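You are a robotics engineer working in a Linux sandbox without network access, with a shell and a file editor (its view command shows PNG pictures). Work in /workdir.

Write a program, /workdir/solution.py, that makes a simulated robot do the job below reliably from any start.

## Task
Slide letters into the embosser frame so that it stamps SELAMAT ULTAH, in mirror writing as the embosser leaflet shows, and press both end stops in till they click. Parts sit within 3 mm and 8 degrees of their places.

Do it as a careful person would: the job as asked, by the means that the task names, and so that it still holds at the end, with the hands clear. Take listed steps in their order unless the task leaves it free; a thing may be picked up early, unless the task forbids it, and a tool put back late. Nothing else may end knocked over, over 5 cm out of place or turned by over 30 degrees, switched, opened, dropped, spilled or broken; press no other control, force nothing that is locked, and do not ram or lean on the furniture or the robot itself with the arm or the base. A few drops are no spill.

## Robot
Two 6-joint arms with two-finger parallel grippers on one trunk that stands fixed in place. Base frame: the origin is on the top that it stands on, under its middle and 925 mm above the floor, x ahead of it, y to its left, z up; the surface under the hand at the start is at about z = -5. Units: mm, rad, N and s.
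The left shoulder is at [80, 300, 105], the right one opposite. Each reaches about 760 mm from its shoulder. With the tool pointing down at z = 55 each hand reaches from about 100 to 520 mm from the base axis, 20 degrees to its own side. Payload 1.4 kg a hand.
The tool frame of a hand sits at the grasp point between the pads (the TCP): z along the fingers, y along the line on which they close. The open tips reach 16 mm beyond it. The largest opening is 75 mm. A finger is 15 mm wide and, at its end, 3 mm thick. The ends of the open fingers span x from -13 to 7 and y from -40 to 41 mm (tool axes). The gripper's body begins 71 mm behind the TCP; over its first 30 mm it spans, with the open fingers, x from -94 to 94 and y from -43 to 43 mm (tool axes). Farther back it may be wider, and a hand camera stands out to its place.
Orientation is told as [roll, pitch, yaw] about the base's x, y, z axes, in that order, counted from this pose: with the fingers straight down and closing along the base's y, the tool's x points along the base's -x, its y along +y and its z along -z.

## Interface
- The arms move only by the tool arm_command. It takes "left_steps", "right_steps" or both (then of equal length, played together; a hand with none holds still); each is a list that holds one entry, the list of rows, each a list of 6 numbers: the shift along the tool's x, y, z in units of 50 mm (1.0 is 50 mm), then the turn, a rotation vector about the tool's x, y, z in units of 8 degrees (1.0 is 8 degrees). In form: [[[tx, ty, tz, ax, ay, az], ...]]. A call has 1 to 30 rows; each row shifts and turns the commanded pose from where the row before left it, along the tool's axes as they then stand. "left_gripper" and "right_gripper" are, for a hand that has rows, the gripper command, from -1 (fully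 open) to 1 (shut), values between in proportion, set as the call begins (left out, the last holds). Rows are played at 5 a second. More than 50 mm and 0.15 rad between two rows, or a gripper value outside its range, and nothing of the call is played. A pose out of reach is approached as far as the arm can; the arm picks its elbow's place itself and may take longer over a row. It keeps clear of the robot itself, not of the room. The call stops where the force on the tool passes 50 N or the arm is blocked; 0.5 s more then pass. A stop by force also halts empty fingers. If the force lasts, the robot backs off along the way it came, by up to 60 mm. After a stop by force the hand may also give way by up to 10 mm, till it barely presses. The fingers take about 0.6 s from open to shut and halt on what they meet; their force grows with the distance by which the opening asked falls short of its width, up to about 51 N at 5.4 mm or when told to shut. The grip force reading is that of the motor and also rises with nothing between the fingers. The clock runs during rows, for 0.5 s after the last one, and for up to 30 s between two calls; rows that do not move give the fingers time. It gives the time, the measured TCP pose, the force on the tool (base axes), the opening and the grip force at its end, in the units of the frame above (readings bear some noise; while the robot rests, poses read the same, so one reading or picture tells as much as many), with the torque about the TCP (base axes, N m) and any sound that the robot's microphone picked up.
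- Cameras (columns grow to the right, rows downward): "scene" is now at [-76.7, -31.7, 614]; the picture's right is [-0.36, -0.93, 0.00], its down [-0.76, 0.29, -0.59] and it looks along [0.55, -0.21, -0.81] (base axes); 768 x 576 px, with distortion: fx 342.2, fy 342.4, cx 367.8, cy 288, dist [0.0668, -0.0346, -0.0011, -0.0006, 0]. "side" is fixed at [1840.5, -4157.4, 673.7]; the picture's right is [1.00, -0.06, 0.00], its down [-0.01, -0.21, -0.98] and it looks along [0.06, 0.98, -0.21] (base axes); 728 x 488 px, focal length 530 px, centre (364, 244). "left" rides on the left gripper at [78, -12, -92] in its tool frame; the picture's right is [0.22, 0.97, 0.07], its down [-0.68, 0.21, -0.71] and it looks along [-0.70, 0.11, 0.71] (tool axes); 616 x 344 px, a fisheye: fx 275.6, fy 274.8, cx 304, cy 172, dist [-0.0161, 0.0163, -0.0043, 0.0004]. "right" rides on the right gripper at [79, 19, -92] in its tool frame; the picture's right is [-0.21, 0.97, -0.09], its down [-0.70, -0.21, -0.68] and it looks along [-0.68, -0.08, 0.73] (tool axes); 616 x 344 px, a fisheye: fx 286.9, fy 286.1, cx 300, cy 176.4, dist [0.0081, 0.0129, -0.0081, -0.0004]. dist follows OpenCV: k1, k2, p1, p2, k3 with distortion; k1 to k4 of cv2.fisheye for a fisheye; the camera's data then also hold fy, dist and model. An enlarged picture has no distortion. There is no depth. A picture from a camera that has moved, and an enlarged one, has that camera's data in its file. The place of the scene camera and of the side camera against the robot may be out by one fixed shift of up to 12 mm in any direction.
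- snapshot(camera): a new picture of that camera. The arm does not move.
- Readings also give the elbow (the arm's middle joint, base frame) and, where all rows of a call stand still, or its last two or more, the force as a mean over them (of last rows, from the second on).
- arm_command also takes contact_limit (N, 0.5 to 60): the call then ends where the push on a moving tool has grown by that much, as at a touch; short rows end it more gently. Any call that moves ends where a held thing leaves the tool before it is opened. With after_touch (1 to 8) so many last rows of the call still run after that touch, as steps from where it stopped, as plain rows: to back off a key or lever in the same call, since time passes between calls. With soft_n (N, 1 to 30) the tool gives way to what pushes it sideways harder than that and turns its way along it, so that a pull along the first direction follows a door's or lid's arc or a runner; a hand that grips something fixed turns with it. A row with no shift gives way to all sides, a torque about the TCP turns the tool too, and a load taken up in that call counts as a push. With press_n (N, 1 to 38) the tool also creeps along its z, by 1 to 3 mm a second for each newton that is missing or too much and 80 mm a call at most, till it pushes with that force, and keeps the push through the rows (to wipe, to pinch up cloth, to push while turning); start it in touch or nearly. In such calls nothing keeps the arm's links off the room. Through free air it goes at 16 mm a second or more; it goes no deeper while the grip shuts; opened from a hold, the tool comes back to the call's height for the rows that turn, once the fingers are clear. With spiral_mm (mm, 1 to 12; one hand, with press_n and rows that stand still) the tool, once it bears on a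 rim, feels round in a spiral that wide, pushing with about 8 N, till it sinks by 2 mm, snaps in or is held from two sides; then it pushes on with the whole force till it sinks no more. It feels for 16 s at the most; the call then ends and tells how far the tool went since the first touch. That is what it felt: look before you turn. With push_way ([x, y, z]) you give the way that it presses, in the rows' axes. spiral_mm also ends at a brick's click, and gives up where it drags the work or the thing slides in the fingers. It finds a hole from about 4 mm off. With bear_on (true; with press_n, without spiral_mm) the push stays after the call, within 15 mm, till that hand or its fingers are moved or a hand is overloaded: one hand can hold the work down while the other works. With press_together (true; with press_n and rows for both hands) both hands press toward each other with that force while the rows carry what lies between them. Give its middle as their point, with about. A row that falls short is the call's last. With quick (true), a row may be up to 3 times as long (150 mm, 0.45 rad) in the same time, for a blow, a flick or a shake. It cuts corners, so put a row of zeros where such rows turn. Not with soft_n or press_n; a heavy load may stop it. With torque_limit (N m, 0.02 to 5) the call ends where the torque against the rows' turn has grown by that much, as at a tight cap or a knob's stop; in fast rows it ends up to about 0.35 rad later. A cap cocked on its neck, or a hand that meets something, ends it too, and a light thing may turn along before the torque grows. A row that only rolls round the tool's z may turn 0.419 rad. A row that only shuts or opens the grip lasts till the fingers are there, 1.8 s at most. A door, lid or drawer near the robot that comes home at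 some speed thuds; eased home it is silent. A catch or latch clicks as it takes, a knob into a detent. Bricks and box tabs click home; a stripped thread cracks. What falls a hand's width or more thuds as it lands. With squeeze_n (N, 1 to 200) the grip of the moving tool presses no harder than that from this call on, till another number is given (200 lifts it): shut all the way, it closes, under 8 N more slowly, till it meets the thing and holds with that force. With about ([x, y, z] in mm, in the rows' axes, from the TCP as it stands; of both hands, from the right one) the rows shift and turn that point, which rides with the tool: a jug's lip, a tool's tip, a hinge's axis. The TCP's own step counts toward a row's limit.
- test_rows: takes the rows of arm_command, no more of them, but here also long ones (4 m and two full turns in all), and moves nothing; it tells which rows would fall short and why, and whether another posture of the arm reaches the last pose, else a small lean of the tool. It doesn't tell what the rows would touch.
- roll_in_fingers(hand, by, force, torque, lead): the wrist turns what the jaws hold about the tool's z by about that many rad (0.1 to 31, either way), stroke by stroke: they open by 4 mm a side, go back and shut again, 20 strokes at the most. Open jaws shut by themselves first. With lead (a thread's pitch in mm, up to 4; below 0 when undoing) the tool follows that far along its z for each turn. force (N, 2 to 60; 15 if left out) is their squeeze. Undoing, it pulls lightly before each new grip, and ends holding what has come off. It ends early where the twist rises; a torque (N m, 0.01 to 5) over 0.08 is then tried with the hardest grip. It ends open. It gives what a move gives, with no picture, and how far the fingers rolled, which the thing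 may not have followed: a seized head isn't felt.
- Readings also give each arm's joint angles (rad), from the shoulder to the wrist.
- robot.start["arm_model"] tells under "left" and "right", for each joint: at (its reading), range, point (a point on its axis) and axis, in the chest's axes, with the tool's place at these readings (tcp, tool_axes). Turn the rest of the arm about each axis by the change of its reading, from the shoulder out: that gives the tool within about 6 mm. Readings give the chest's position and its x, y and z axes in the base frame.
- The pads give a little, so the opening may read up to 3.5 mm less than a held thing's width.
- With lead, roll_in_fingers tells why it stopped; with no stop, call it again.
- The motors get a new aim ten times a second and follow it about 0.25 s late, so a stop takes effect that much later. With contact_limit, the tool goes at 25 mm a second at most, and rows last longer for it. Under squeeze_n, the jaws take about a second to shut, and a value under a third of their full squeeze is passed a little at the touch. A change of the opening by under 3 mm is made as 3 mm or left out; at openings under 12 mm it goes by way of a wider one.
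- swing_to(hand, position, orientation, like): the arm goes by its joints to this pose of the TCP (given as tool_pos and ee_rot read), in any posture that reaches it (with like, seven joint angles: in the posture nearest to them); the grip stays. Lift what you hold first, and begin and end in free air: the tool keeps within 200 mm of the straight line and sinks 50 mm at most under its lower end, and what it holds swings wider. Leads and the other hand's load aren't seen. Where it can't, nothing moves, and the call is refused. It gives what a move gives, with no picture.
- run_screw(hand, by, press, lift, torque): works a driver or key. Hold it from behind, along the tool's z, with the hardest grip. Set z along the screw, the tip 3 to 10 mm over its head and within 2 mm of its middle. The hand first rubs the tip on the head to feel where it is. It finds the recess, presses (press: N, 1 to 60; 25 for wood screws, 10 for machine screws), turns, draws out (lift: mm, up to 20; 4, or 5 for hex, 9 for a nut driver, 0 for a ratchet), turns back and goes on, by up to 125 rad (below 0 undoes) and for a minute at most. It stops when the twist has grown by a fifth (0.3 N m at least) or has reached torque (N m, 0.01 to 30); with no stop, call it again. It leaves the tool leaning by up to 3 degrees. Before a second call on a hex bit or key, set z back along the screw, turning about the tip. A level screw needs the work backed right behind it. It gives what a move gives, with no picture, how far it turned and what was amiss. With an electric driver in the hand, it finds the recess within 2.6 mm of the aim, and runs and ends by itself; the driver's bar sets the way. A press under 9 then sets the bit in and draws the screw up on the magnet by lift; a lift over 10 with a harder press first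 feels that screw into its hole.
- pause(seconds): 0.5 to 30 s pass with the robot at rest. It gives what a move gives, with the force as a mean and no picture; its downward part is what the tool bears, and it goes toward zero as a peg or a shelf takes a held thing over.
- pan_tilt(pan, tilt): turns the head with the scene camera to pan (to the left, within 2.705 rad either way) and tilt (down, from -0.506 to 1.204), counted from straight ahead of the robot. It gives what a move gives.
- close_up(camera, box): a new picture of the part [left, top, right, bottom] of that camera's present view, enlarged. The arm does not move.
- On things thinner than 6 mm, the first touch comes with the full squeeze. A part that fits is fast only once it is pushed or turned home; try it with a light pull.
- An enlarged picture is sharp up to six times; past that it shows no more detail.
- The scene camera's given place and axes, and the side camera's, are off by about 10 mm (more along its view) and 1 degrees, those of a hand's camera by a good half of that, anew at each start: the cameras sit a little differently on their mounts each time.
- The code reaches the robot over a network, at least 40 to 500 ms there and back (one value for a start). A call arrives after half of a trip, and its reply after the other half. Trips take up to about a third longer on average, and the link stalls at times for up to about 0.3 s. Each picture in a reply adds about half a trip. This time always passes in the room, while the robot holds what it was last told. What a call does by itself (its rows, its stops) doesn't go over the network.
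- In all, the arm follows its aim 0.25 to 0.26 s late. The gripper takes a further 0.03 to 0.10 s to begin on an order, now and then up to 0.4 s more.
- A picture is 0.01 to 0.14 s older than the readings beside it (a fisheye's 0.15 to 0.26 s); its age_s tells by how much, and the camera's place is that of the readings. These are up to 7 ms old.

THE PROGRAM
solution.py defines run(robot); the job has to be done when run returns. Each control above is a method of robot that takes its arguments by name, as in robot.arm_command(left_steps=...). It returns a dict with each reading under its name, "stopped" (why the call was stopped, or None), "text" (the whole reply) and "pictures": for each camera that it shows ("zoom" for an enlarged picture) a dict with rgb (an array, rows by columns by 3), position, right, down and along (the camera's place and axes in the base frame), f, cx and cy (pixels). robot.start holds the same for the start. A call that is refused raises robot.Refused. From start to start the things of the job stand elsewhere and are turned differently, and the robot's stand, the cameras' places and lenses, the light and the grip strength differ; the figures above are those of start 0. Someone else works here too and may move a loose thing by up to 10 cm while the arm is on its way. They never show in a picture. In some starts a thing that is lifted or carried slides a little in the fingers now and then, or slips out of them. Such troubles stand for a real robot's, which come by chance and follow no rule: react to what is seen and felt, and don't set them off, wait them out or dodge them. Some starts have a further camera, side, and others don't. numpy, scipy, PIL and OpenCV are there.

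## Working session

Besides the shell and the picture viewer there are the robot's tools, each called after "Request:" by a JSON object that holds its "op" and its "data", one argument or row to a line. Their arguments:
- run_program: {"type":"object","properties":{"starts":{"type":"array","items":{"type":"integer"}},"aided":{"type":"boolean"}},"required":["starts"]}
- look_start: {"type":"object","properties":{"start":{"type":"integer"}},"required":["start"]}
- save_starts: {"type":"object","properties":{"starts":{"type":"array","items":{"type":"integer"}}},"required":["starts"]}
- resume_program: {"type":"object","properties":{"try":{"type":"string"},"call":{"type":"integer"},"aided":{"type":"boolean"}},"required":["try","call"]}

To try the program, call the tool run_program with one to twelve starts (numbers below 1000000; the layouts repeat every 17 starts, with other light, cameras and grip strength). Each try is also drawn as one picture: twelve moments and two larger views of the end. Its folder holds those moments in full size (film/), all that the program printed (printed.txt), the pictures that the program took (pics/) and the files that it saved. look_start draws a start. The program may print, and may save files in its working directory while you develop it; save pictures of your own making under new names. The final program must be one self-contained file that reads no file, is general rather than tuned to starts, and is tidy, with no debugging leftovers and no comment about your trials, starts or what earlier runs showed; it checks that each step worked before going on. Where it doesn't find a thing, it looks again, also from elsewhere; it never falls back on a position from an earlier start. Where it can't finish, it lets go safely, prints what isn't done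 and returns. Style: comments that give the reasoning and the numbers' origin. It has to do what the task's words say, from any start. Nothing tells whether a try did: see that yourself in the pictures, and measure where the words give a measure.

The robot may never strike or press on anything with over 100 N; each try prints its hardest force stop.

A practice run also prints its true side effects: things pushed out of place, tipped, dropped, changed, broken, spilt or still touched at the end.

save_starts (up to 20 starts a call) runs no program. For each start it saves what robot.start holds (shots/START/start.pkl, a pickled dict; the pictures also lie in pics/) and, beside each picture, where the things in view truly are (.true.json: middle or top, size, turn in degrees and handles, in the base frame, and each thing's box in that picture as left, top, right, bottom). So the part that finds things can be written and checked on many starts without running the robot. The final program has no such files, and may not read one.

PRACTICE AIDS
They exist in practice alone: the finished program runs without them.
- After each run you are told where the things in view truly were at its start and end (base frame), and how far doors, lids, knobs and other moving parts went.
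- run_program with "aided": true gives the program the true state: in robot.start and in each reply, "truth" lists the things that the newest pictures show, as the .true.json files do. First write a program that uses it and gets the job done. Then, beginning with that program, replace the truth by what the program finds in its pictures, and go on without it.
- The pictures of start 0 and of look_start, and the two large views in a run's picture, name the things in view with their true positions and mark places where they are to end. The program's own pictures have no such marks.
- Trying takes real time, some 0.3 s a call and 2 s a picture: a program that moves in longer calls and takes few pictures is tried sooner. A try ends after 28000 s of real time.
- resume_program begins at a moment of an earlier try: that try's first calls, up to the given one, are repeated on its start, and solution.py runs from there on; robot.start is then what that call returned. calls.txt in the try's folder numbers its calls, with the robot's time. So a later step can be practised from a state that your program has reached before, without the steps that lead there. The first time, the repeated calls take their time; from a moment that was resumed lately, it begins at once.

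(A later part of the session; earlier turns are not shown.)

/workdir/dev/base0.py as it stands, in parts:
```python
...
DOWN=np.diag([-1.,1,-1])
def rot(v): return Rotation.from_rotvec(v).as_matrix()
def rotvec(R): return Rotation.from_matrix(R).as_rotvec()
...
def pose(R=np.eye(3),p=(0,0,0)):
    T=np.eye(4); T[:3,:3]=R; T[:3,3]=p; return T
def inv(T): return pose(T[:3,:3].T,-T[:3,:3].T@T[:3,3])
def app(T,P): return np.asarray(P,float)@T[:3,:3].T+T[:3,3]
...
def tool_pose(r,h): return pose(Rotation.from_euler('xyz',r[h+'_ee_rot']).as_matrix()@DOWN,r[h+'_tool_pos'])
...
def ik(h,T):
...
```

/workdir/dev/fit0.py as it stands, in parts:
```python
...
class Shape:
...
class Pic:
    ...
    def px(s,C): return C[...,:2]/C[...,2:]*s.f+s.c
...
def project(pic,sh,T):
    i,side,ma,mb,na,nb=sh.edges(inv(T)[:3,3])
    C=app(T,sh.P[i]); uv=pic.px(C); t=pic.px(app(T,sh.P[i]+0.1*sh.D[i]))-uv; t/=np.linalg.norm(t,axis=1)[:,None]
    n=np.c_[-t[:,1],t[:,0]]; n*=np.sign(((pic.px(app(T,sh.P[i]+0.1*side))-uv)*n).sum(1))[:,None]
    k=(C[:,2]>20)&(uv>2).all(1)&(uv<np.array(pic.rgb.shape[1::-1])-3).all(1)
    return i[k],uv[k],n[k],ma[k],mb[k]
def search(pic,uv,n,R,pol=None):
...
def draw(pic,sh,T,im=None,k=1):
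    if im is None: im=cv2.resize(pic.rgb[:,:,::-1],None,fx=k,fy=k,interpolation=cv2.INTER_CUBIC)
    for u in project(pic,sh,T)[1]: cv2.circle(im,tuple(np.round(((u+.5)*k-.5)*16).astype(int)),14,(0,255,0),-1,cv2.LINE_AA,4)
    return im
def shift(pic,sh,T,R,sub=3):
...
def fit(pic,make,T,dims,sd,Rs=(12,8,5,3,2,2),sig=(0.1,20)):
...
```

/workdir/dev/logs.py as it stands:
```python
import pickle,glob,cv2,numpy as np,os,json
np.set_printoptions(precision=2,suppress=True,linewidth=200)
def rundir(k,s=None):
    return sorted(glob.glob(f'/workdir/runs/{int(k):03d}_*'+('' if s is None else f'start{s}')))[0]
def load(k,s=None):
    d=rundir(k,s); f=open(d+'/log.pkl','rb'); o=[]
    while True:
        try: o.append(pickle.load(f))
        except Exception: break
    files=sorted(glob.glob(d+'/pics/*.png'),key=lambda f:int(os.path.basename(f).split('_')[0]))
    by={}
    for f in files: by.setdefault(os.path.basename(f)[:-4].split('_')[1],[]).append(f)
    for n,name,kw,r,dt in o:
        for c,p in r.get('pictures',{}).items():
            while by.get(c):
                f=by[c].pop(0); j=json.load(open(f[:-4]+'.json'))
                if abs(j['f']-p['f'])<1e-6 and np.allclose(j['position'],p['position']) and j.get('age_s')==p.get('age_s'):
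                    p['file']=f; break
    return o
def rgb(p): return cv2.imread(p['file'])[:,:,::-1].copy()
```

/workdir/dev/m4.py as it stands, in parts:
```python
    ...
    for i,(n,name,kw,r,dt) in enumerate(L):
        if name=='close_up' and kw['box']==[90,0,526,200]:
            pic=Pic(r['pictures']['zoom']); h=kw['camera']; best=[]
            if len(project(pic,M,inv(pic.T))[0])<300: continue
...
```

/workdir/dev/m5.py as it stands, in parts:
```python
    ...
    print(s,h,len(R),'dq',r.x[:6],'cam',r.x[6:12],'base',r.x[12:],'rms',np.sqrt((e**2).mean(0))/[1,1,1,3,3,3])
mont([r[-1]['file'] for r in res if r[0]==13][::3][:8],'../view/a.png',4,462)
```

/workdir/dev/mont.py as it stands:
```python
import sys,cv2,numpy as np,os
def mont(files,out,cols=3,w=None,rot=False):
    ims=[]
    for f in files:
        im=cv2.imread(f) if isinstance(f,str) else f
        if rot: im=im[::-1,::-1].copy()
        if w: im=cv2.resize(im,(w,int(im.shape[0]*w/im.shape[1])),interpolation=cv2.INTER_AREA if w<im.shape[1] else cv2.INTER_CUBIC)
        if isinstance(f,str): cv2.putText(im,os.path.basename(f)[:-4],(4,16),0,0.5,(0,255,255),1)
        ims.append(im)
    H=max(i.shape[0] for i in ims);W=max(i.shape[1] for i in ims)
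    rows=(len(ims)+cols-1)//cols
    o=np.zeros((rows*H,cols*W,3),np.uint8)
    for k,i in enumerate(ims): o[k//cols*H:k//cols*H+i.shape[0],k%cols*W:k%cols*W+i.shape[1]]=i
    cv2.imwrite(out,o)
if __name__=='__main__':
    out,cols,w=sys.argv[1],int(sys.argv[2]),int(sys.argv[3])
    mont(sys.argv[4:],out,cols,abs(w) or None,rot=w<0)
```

View /workdir/view/a.png

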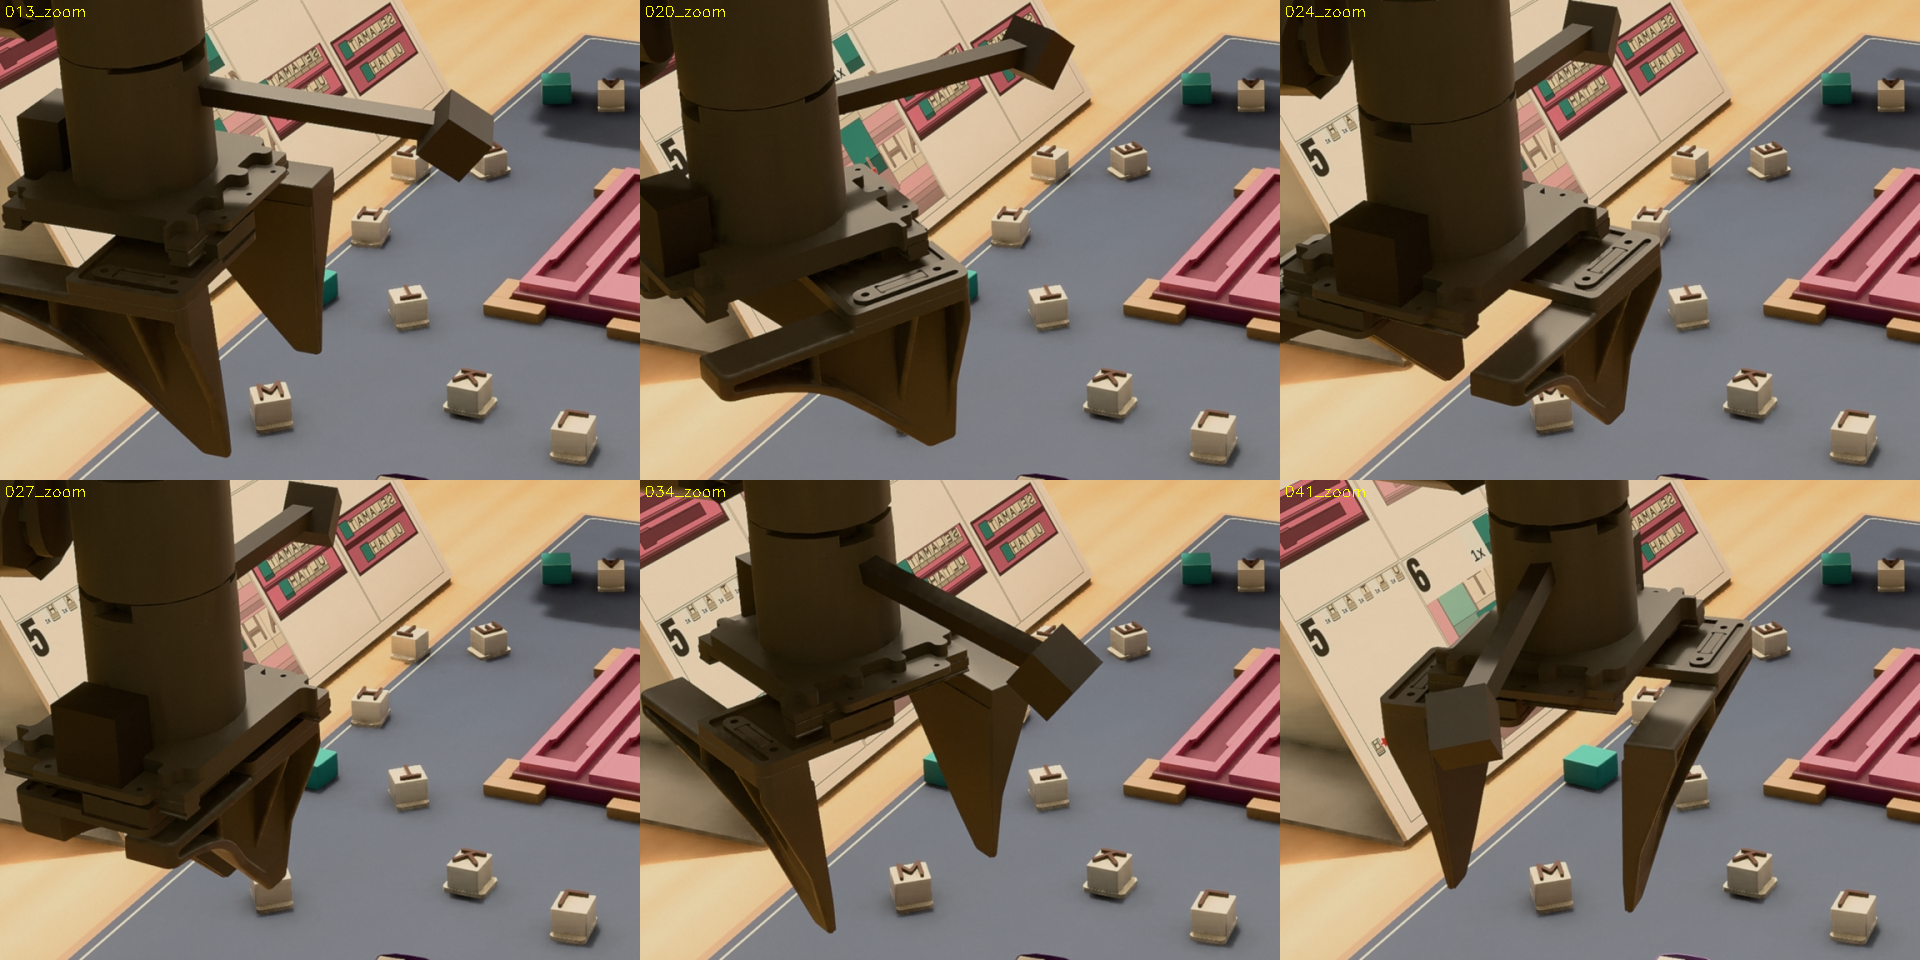

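```bash
cd /workdir/dev; cat > m6.py <<'E'
from mod0 import *
from mont import mont
class Sil(Shape):
    def edges(s,eye):
        e=Shape.edges(s,eye); k=(e[2]!=e[3])&(s.P[e[0],2]>-48)
        return [a[k] for a in e]
def fing(d,gap):
    d=np.reshape(d,(-1,5)); so=[]
    for s in(-1,1):
        sec=[[(x,s*(gap/2+y),z) for x in(xb,xf) for y in(yi,yo)] for z,xb,xf,yi,yo in d]
        so+=[(1,a+b) for a,b in zip(sec,sec[1:])]
    return Sil(so,1.03)
d=np.array([16,-3,6.5,0,2.5, -10,-22,6,0.2,7.5, -55,-56,1,1,24.])
sd=np.array([.01,1,.5,1,1, 8,5,5,2,3, .01,10,5,3,5]); d0=d.copy()
V=[];mounts={}
for k,s in((4,0),(4,19),(4,13),(5,11),(5,23)):
    L=load(k,s)
    for n,name,kw,r,dt in L:
        if 'left_tool_pos' in r: last=r
        if name=='close_up' and (kw['box'][0]==150 or (kw['camera']=='scene' and s==11)):
            h=kw['camera'] if kw['camera']!='scene' else 'left'; pic=Pic(r['pictures']['zoom'])
            key=(s,h) if kw['camera']!='scene' else (s,n)
            T=inv(pic.T)@tool_pose(last,h); gap=last[h+'_finger_gap']
            V.append((key,pic,gap))
            if gap>70 or kw['camera']=='scene':
                T1,q=shift(pic,fing(d,gap),T,70 if kw['camera']=='scene' else 45,3)
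                T1,_,g=fit(pic,lambda _:fing(d,gap),T1,[],[],(20,15,10),sig=(.05 if kw['camera']=='scene' else .003,10))
                mounts[key]=[T,T1]
keys=list(mounts)
for R in(20,15,12,10,8,6,5,4,3,3):
    N=len(d)+6*len(keys); A=np.zeros((N,N)); b=np.zeros(N); cache={}; inl=[]
    for key,pic,gap in V:
        g=round(gap*2)/2
        if g not in cache: cache[g]=[fing(d,g)]+[fing(d+1e-6*np.eye(len(d))[k],g).P for k in range(len(d))]
        sh=cache[g][0]; T=mounts[key][1]; i,uv,n,ma,mb=project(pic,sh,T); e,m=search(pic,uv,n,R)
        J=np.zeros((len(e),N))
        for k in range(len(d)):
            if len(cache[g][k+1])==len(sh.P): J[:,k]=((pic.px(app(T,cache[g][k+1][i]))-uv)*n).sum(1)/1e-6
        for k in range(6):
            v=np.eye(6)[k]*1e-4; J[:,len(d)+6*keys.index(key)+k]=((pic.px(app(T@pose(rot(v[:3]),v[3:]),sh.P[i]))-uv)*n).sum(1)/1e-4
        w=np.minimum(m/6,1)/(1+(e/(R/2))**2)**2*0.05; A+=J.T@(J*w[:,None]); b+=J.T@(w*e); inl.append(np.mean(np.abs(e)<1.5))
    pr=list(1/sd**2); x0=list(d-d0)
    for key in keys:
        E=inv(mounts[key][0])@mounts[key][1]; x0+=list(rotvec(E[:3,:3]))+list(E[:3,3]); pr+=[1/.01**2]*3+[1/4**2]*3 if isinstance(key[1],str) else [1/.05**2]*3+[1/15**2]*3
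    x=np.linalg.solve(A+np.diag(pr),b-np.array(pr)*x0); d=d+x[:len(d)]
    for j,key in enumerate(keys):
        v=x[len(d)+6*j:][:6]; mounts[key][1]=mounts[key][1]@pose(rot(v[:3]),v[3:])
print(d.reshape(-1,5),np.array(inl))
for key in keys:
    if isinstance(key[1],str):
        a,b=map(inv,mounts[key]); print(key,b[:3,3]-a[:3,3],np.degrees(rotvec(b[:3,:3]@a[:3,:3].T)))
mont([draw(V[k][1],fing(d,V[k][2]),mounts[V[k][0]][1]) for k in(1,5,24,6,10,25)],'../view/a.png',3)
E
time python3 m6.py
```

```text
[[ 16.    -4.94   6.74  -0.42   2.28]
 [-11.9  -29.25   7.72   0.45   6.67]
 [-55.   -67.3    8.58   2.96  24.07]] [0.9  0.69 0.98 0.93 0.72 0.96 0.95 0.74 0.98 0.9  0.82 0.77 0.72 0.7  0.99 0.99 0.67 0.98 0.83 0.87 0.67 0.67 0.97 0.99 0.92 0.81 0.59 0.63 0.64 0.7  0.93 0.61 0.93 0.8  0.76 0.71 0.72 0.99 0.99]
(0, 'right') [ 5.44 -0.27  3.15] [-0.73  0.25 -0.22]
(0, 'left') [ 6.97 -2.47 -1.09] [ 0.35 -0.35  0.33]
(19, 'right') [-5.02 -2.72  4.9 ] [-0.32 -0.25  0.09]
(19, 'left') [ 3.46 -3.65 -2.24] [ 0.16  0.12 -0.62]
(13, 'right') [ -3.51 -10.81   4.58] [-0.26 -0.3  -0.44]
(13, 'left') [ 7.1  -6.2  -0.09] [ 0.77 -0.17 -0.14]
(11, 'right') [ 4.54 -3.02 -5.15] [ 0.   -0.2  -0.21]
(11, 'left') [-4.06  0.96  3.68] [ 0.13 -0.09 -0.04]
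(23, 'right') [ 4.14 -3.66  2.86] [-0.35  0.12 -0.35]
(23, 'left') [-6.02 -0.59  3.1 ] [-0.06  0.12  0.2 ]
real	0m5.454s
user	0m7.843s
sys	0m0.470s
```

View /workdir/view/a.png

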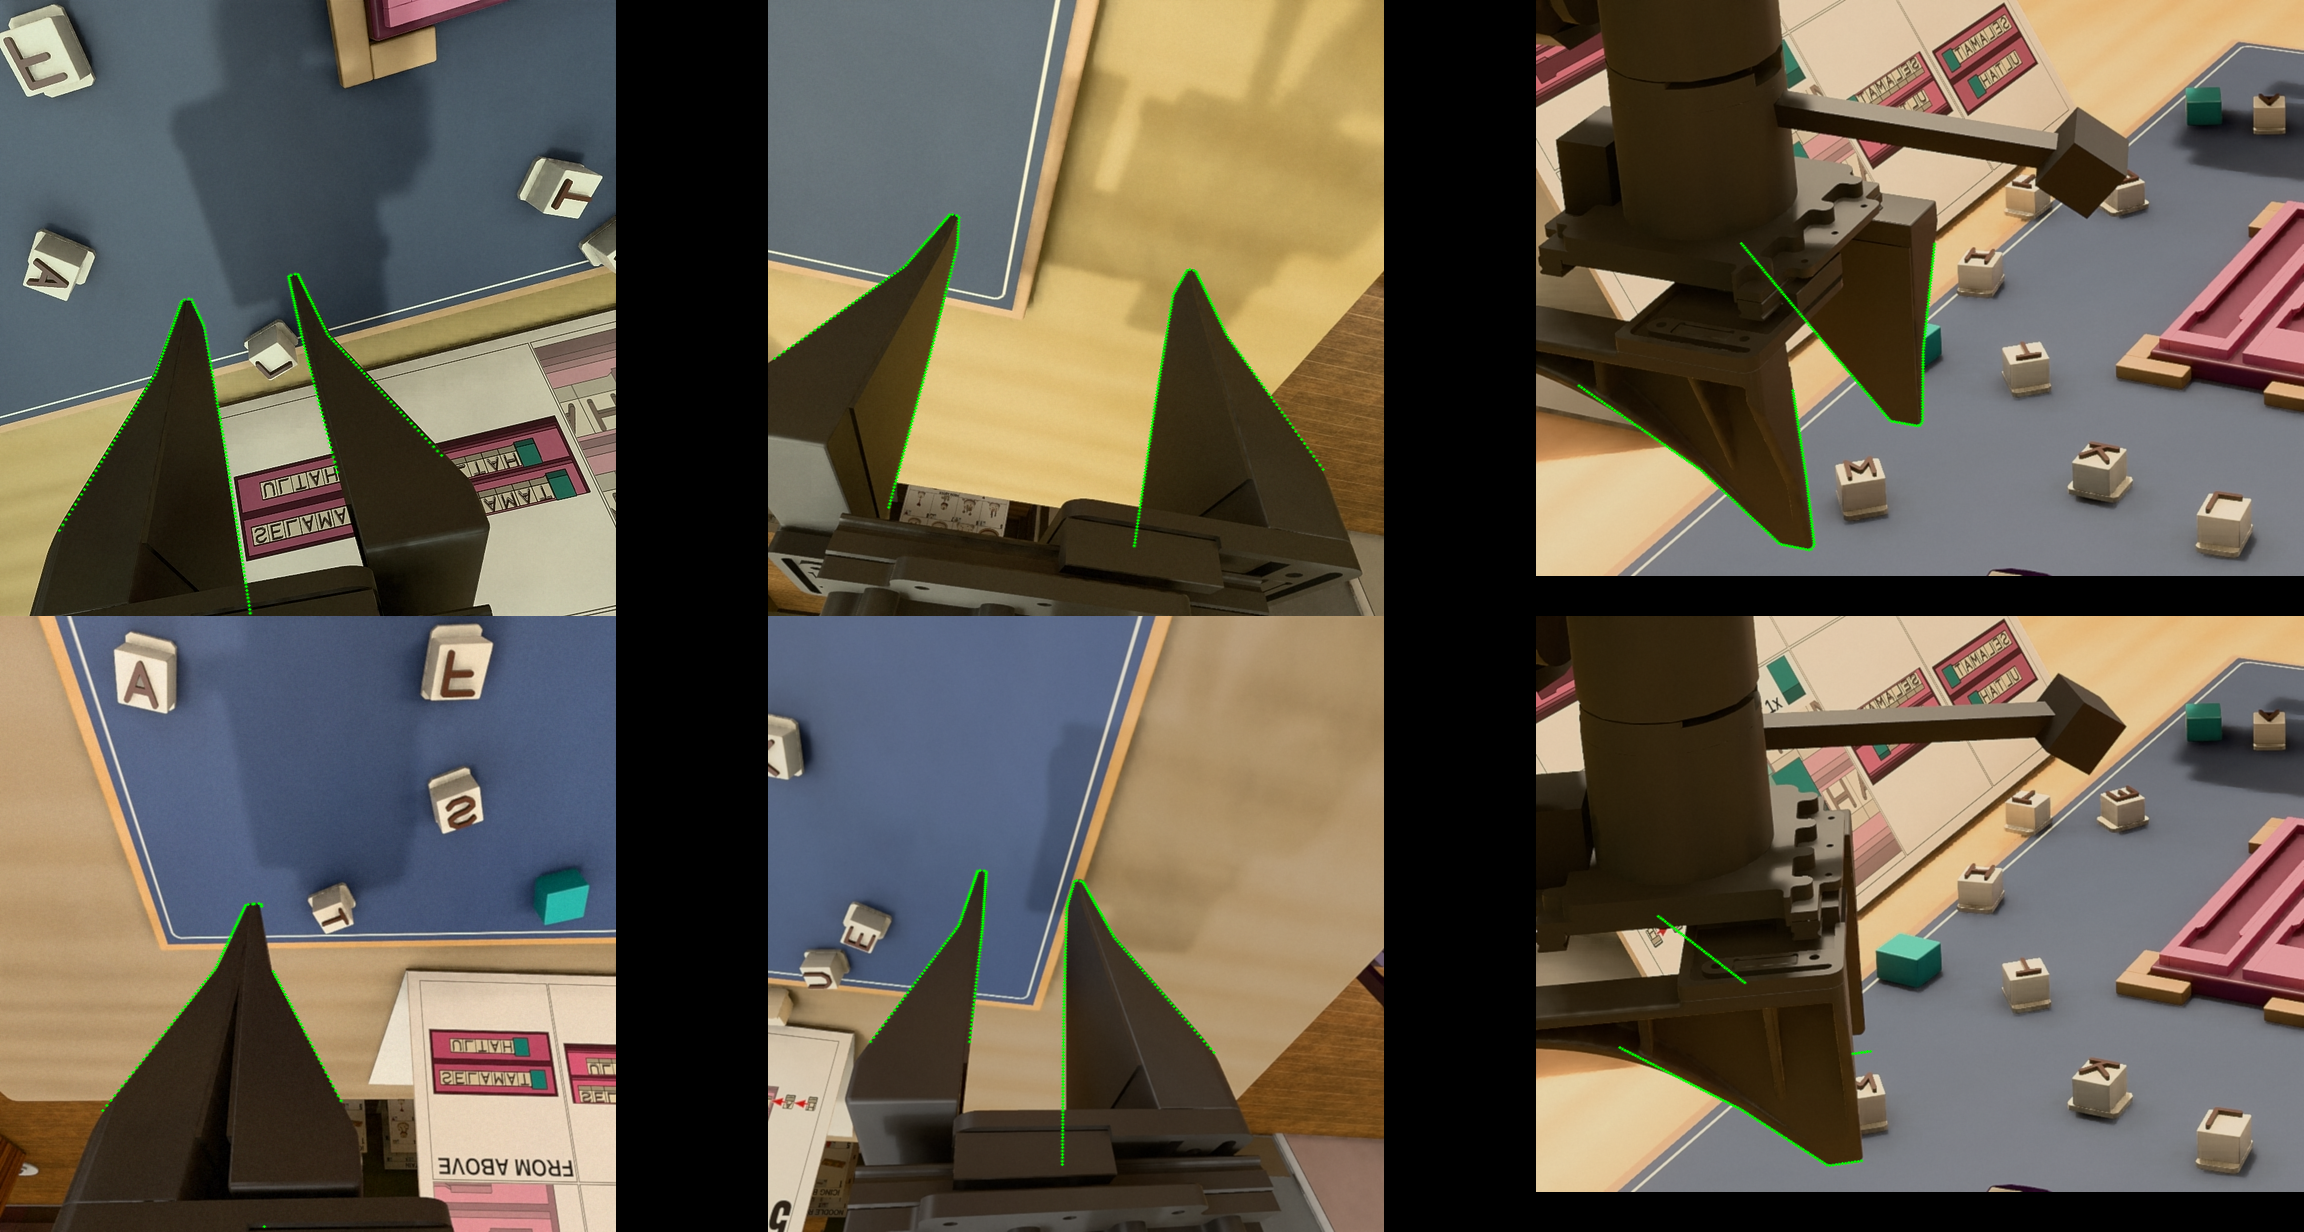

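```bash
cd /workdir/dev
python3 - <<'E'
from base0 import *
from logs import *
L=load(3); T=None; qp=None; rows=[]
for n,name,kw,r,dt in L:
    if name=='swing_to': T=pose(DOWN,kw['position'])
    if T is None or 'right_tool_pos' not in r: continue
    if name=='arm_command':
        for row in kw['right_steps'][0]: T=T@pose(rot(np.radians(8*np.array(row[3:]))),50*np.array(row[:3]))
    q=ik('right',tool_pose(r,'right')); c=ik('right',T)
    rows.append(np.r_[n,1000*(c-q),1000*c])
rows=np.array(rows)
im=np.full((900,1400,3),255,np.uint8)
for j in range(6):
    y0=75+150*j; cv2.line(im,(0,y0),(1400,y0),(200,200,200))
    for k in(-10,10): cv2.line(im,(0,y0+4*k),(1400,y0+4*k),(230,230,230))
    cv2.polylines(im,[np.c_[rows[:,0]*12,y0-4*rows[:,1+j]].astype(np.int32)],False,(0,0,255),2)
    cv2.polylines(im,[np.c_[rows[:,0]*12,y0-np.clip(1.2*(rows[:,7+j]-rows[0,7+j]),-70,70)].astype(np.int32)],False,(255,0,0),1)
cv2.imwrite('../view/a.png',im)
for s in(0,19,13):
  for h in('right','left'):
    o=[];qp=None
    for n,name,kw,r,dt in load(4,s):
        if name=='swing_to' and kw['hand']==h and 'refused' not in r:
            c=ik(h,pose(Rotation.from_euler('xyz',kw['orientation']).as_matrix()@DOWN,kw['position'])); q=ik(h,tool_pose(r,h))
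            if qp is not None: o.append(1000*(c-q)*np.sign(c-qp))
            qp=q
    print(s,h,np.mean(o,0),np.std(o,0))
E
```

```text
0 right [ 3.42 11.21 10.44  4.95  7.12  8.39] [2.05 3.46 4.   9.37 3.81 3.71]
0 left [ 2.92 12.45  9.94  4.3   6.23  5.79] [2.4  3.17 4.77 9.21 2.77 3.94]
19 right [3.2  8.37 7.66 2.02 7.43 6.81] [1.02 3.06 8.03 6.43 1.86 4.02]
19 left [ 3.36 11.49  9.54  7.69  7.    7.59] [1.34 4.   4.53 3.88 2.26 4.89]
13 right [ 3.41 11.03  8.81  9.54  7.73  7.03] [2.12 2.16 2.3  4.52 3.09 3.07]
13 left [ 4.13 11.32 10.69  4.78  3.27  8.11] [1.73 3.17 3.01 4.26 3.02 3.  ]
```

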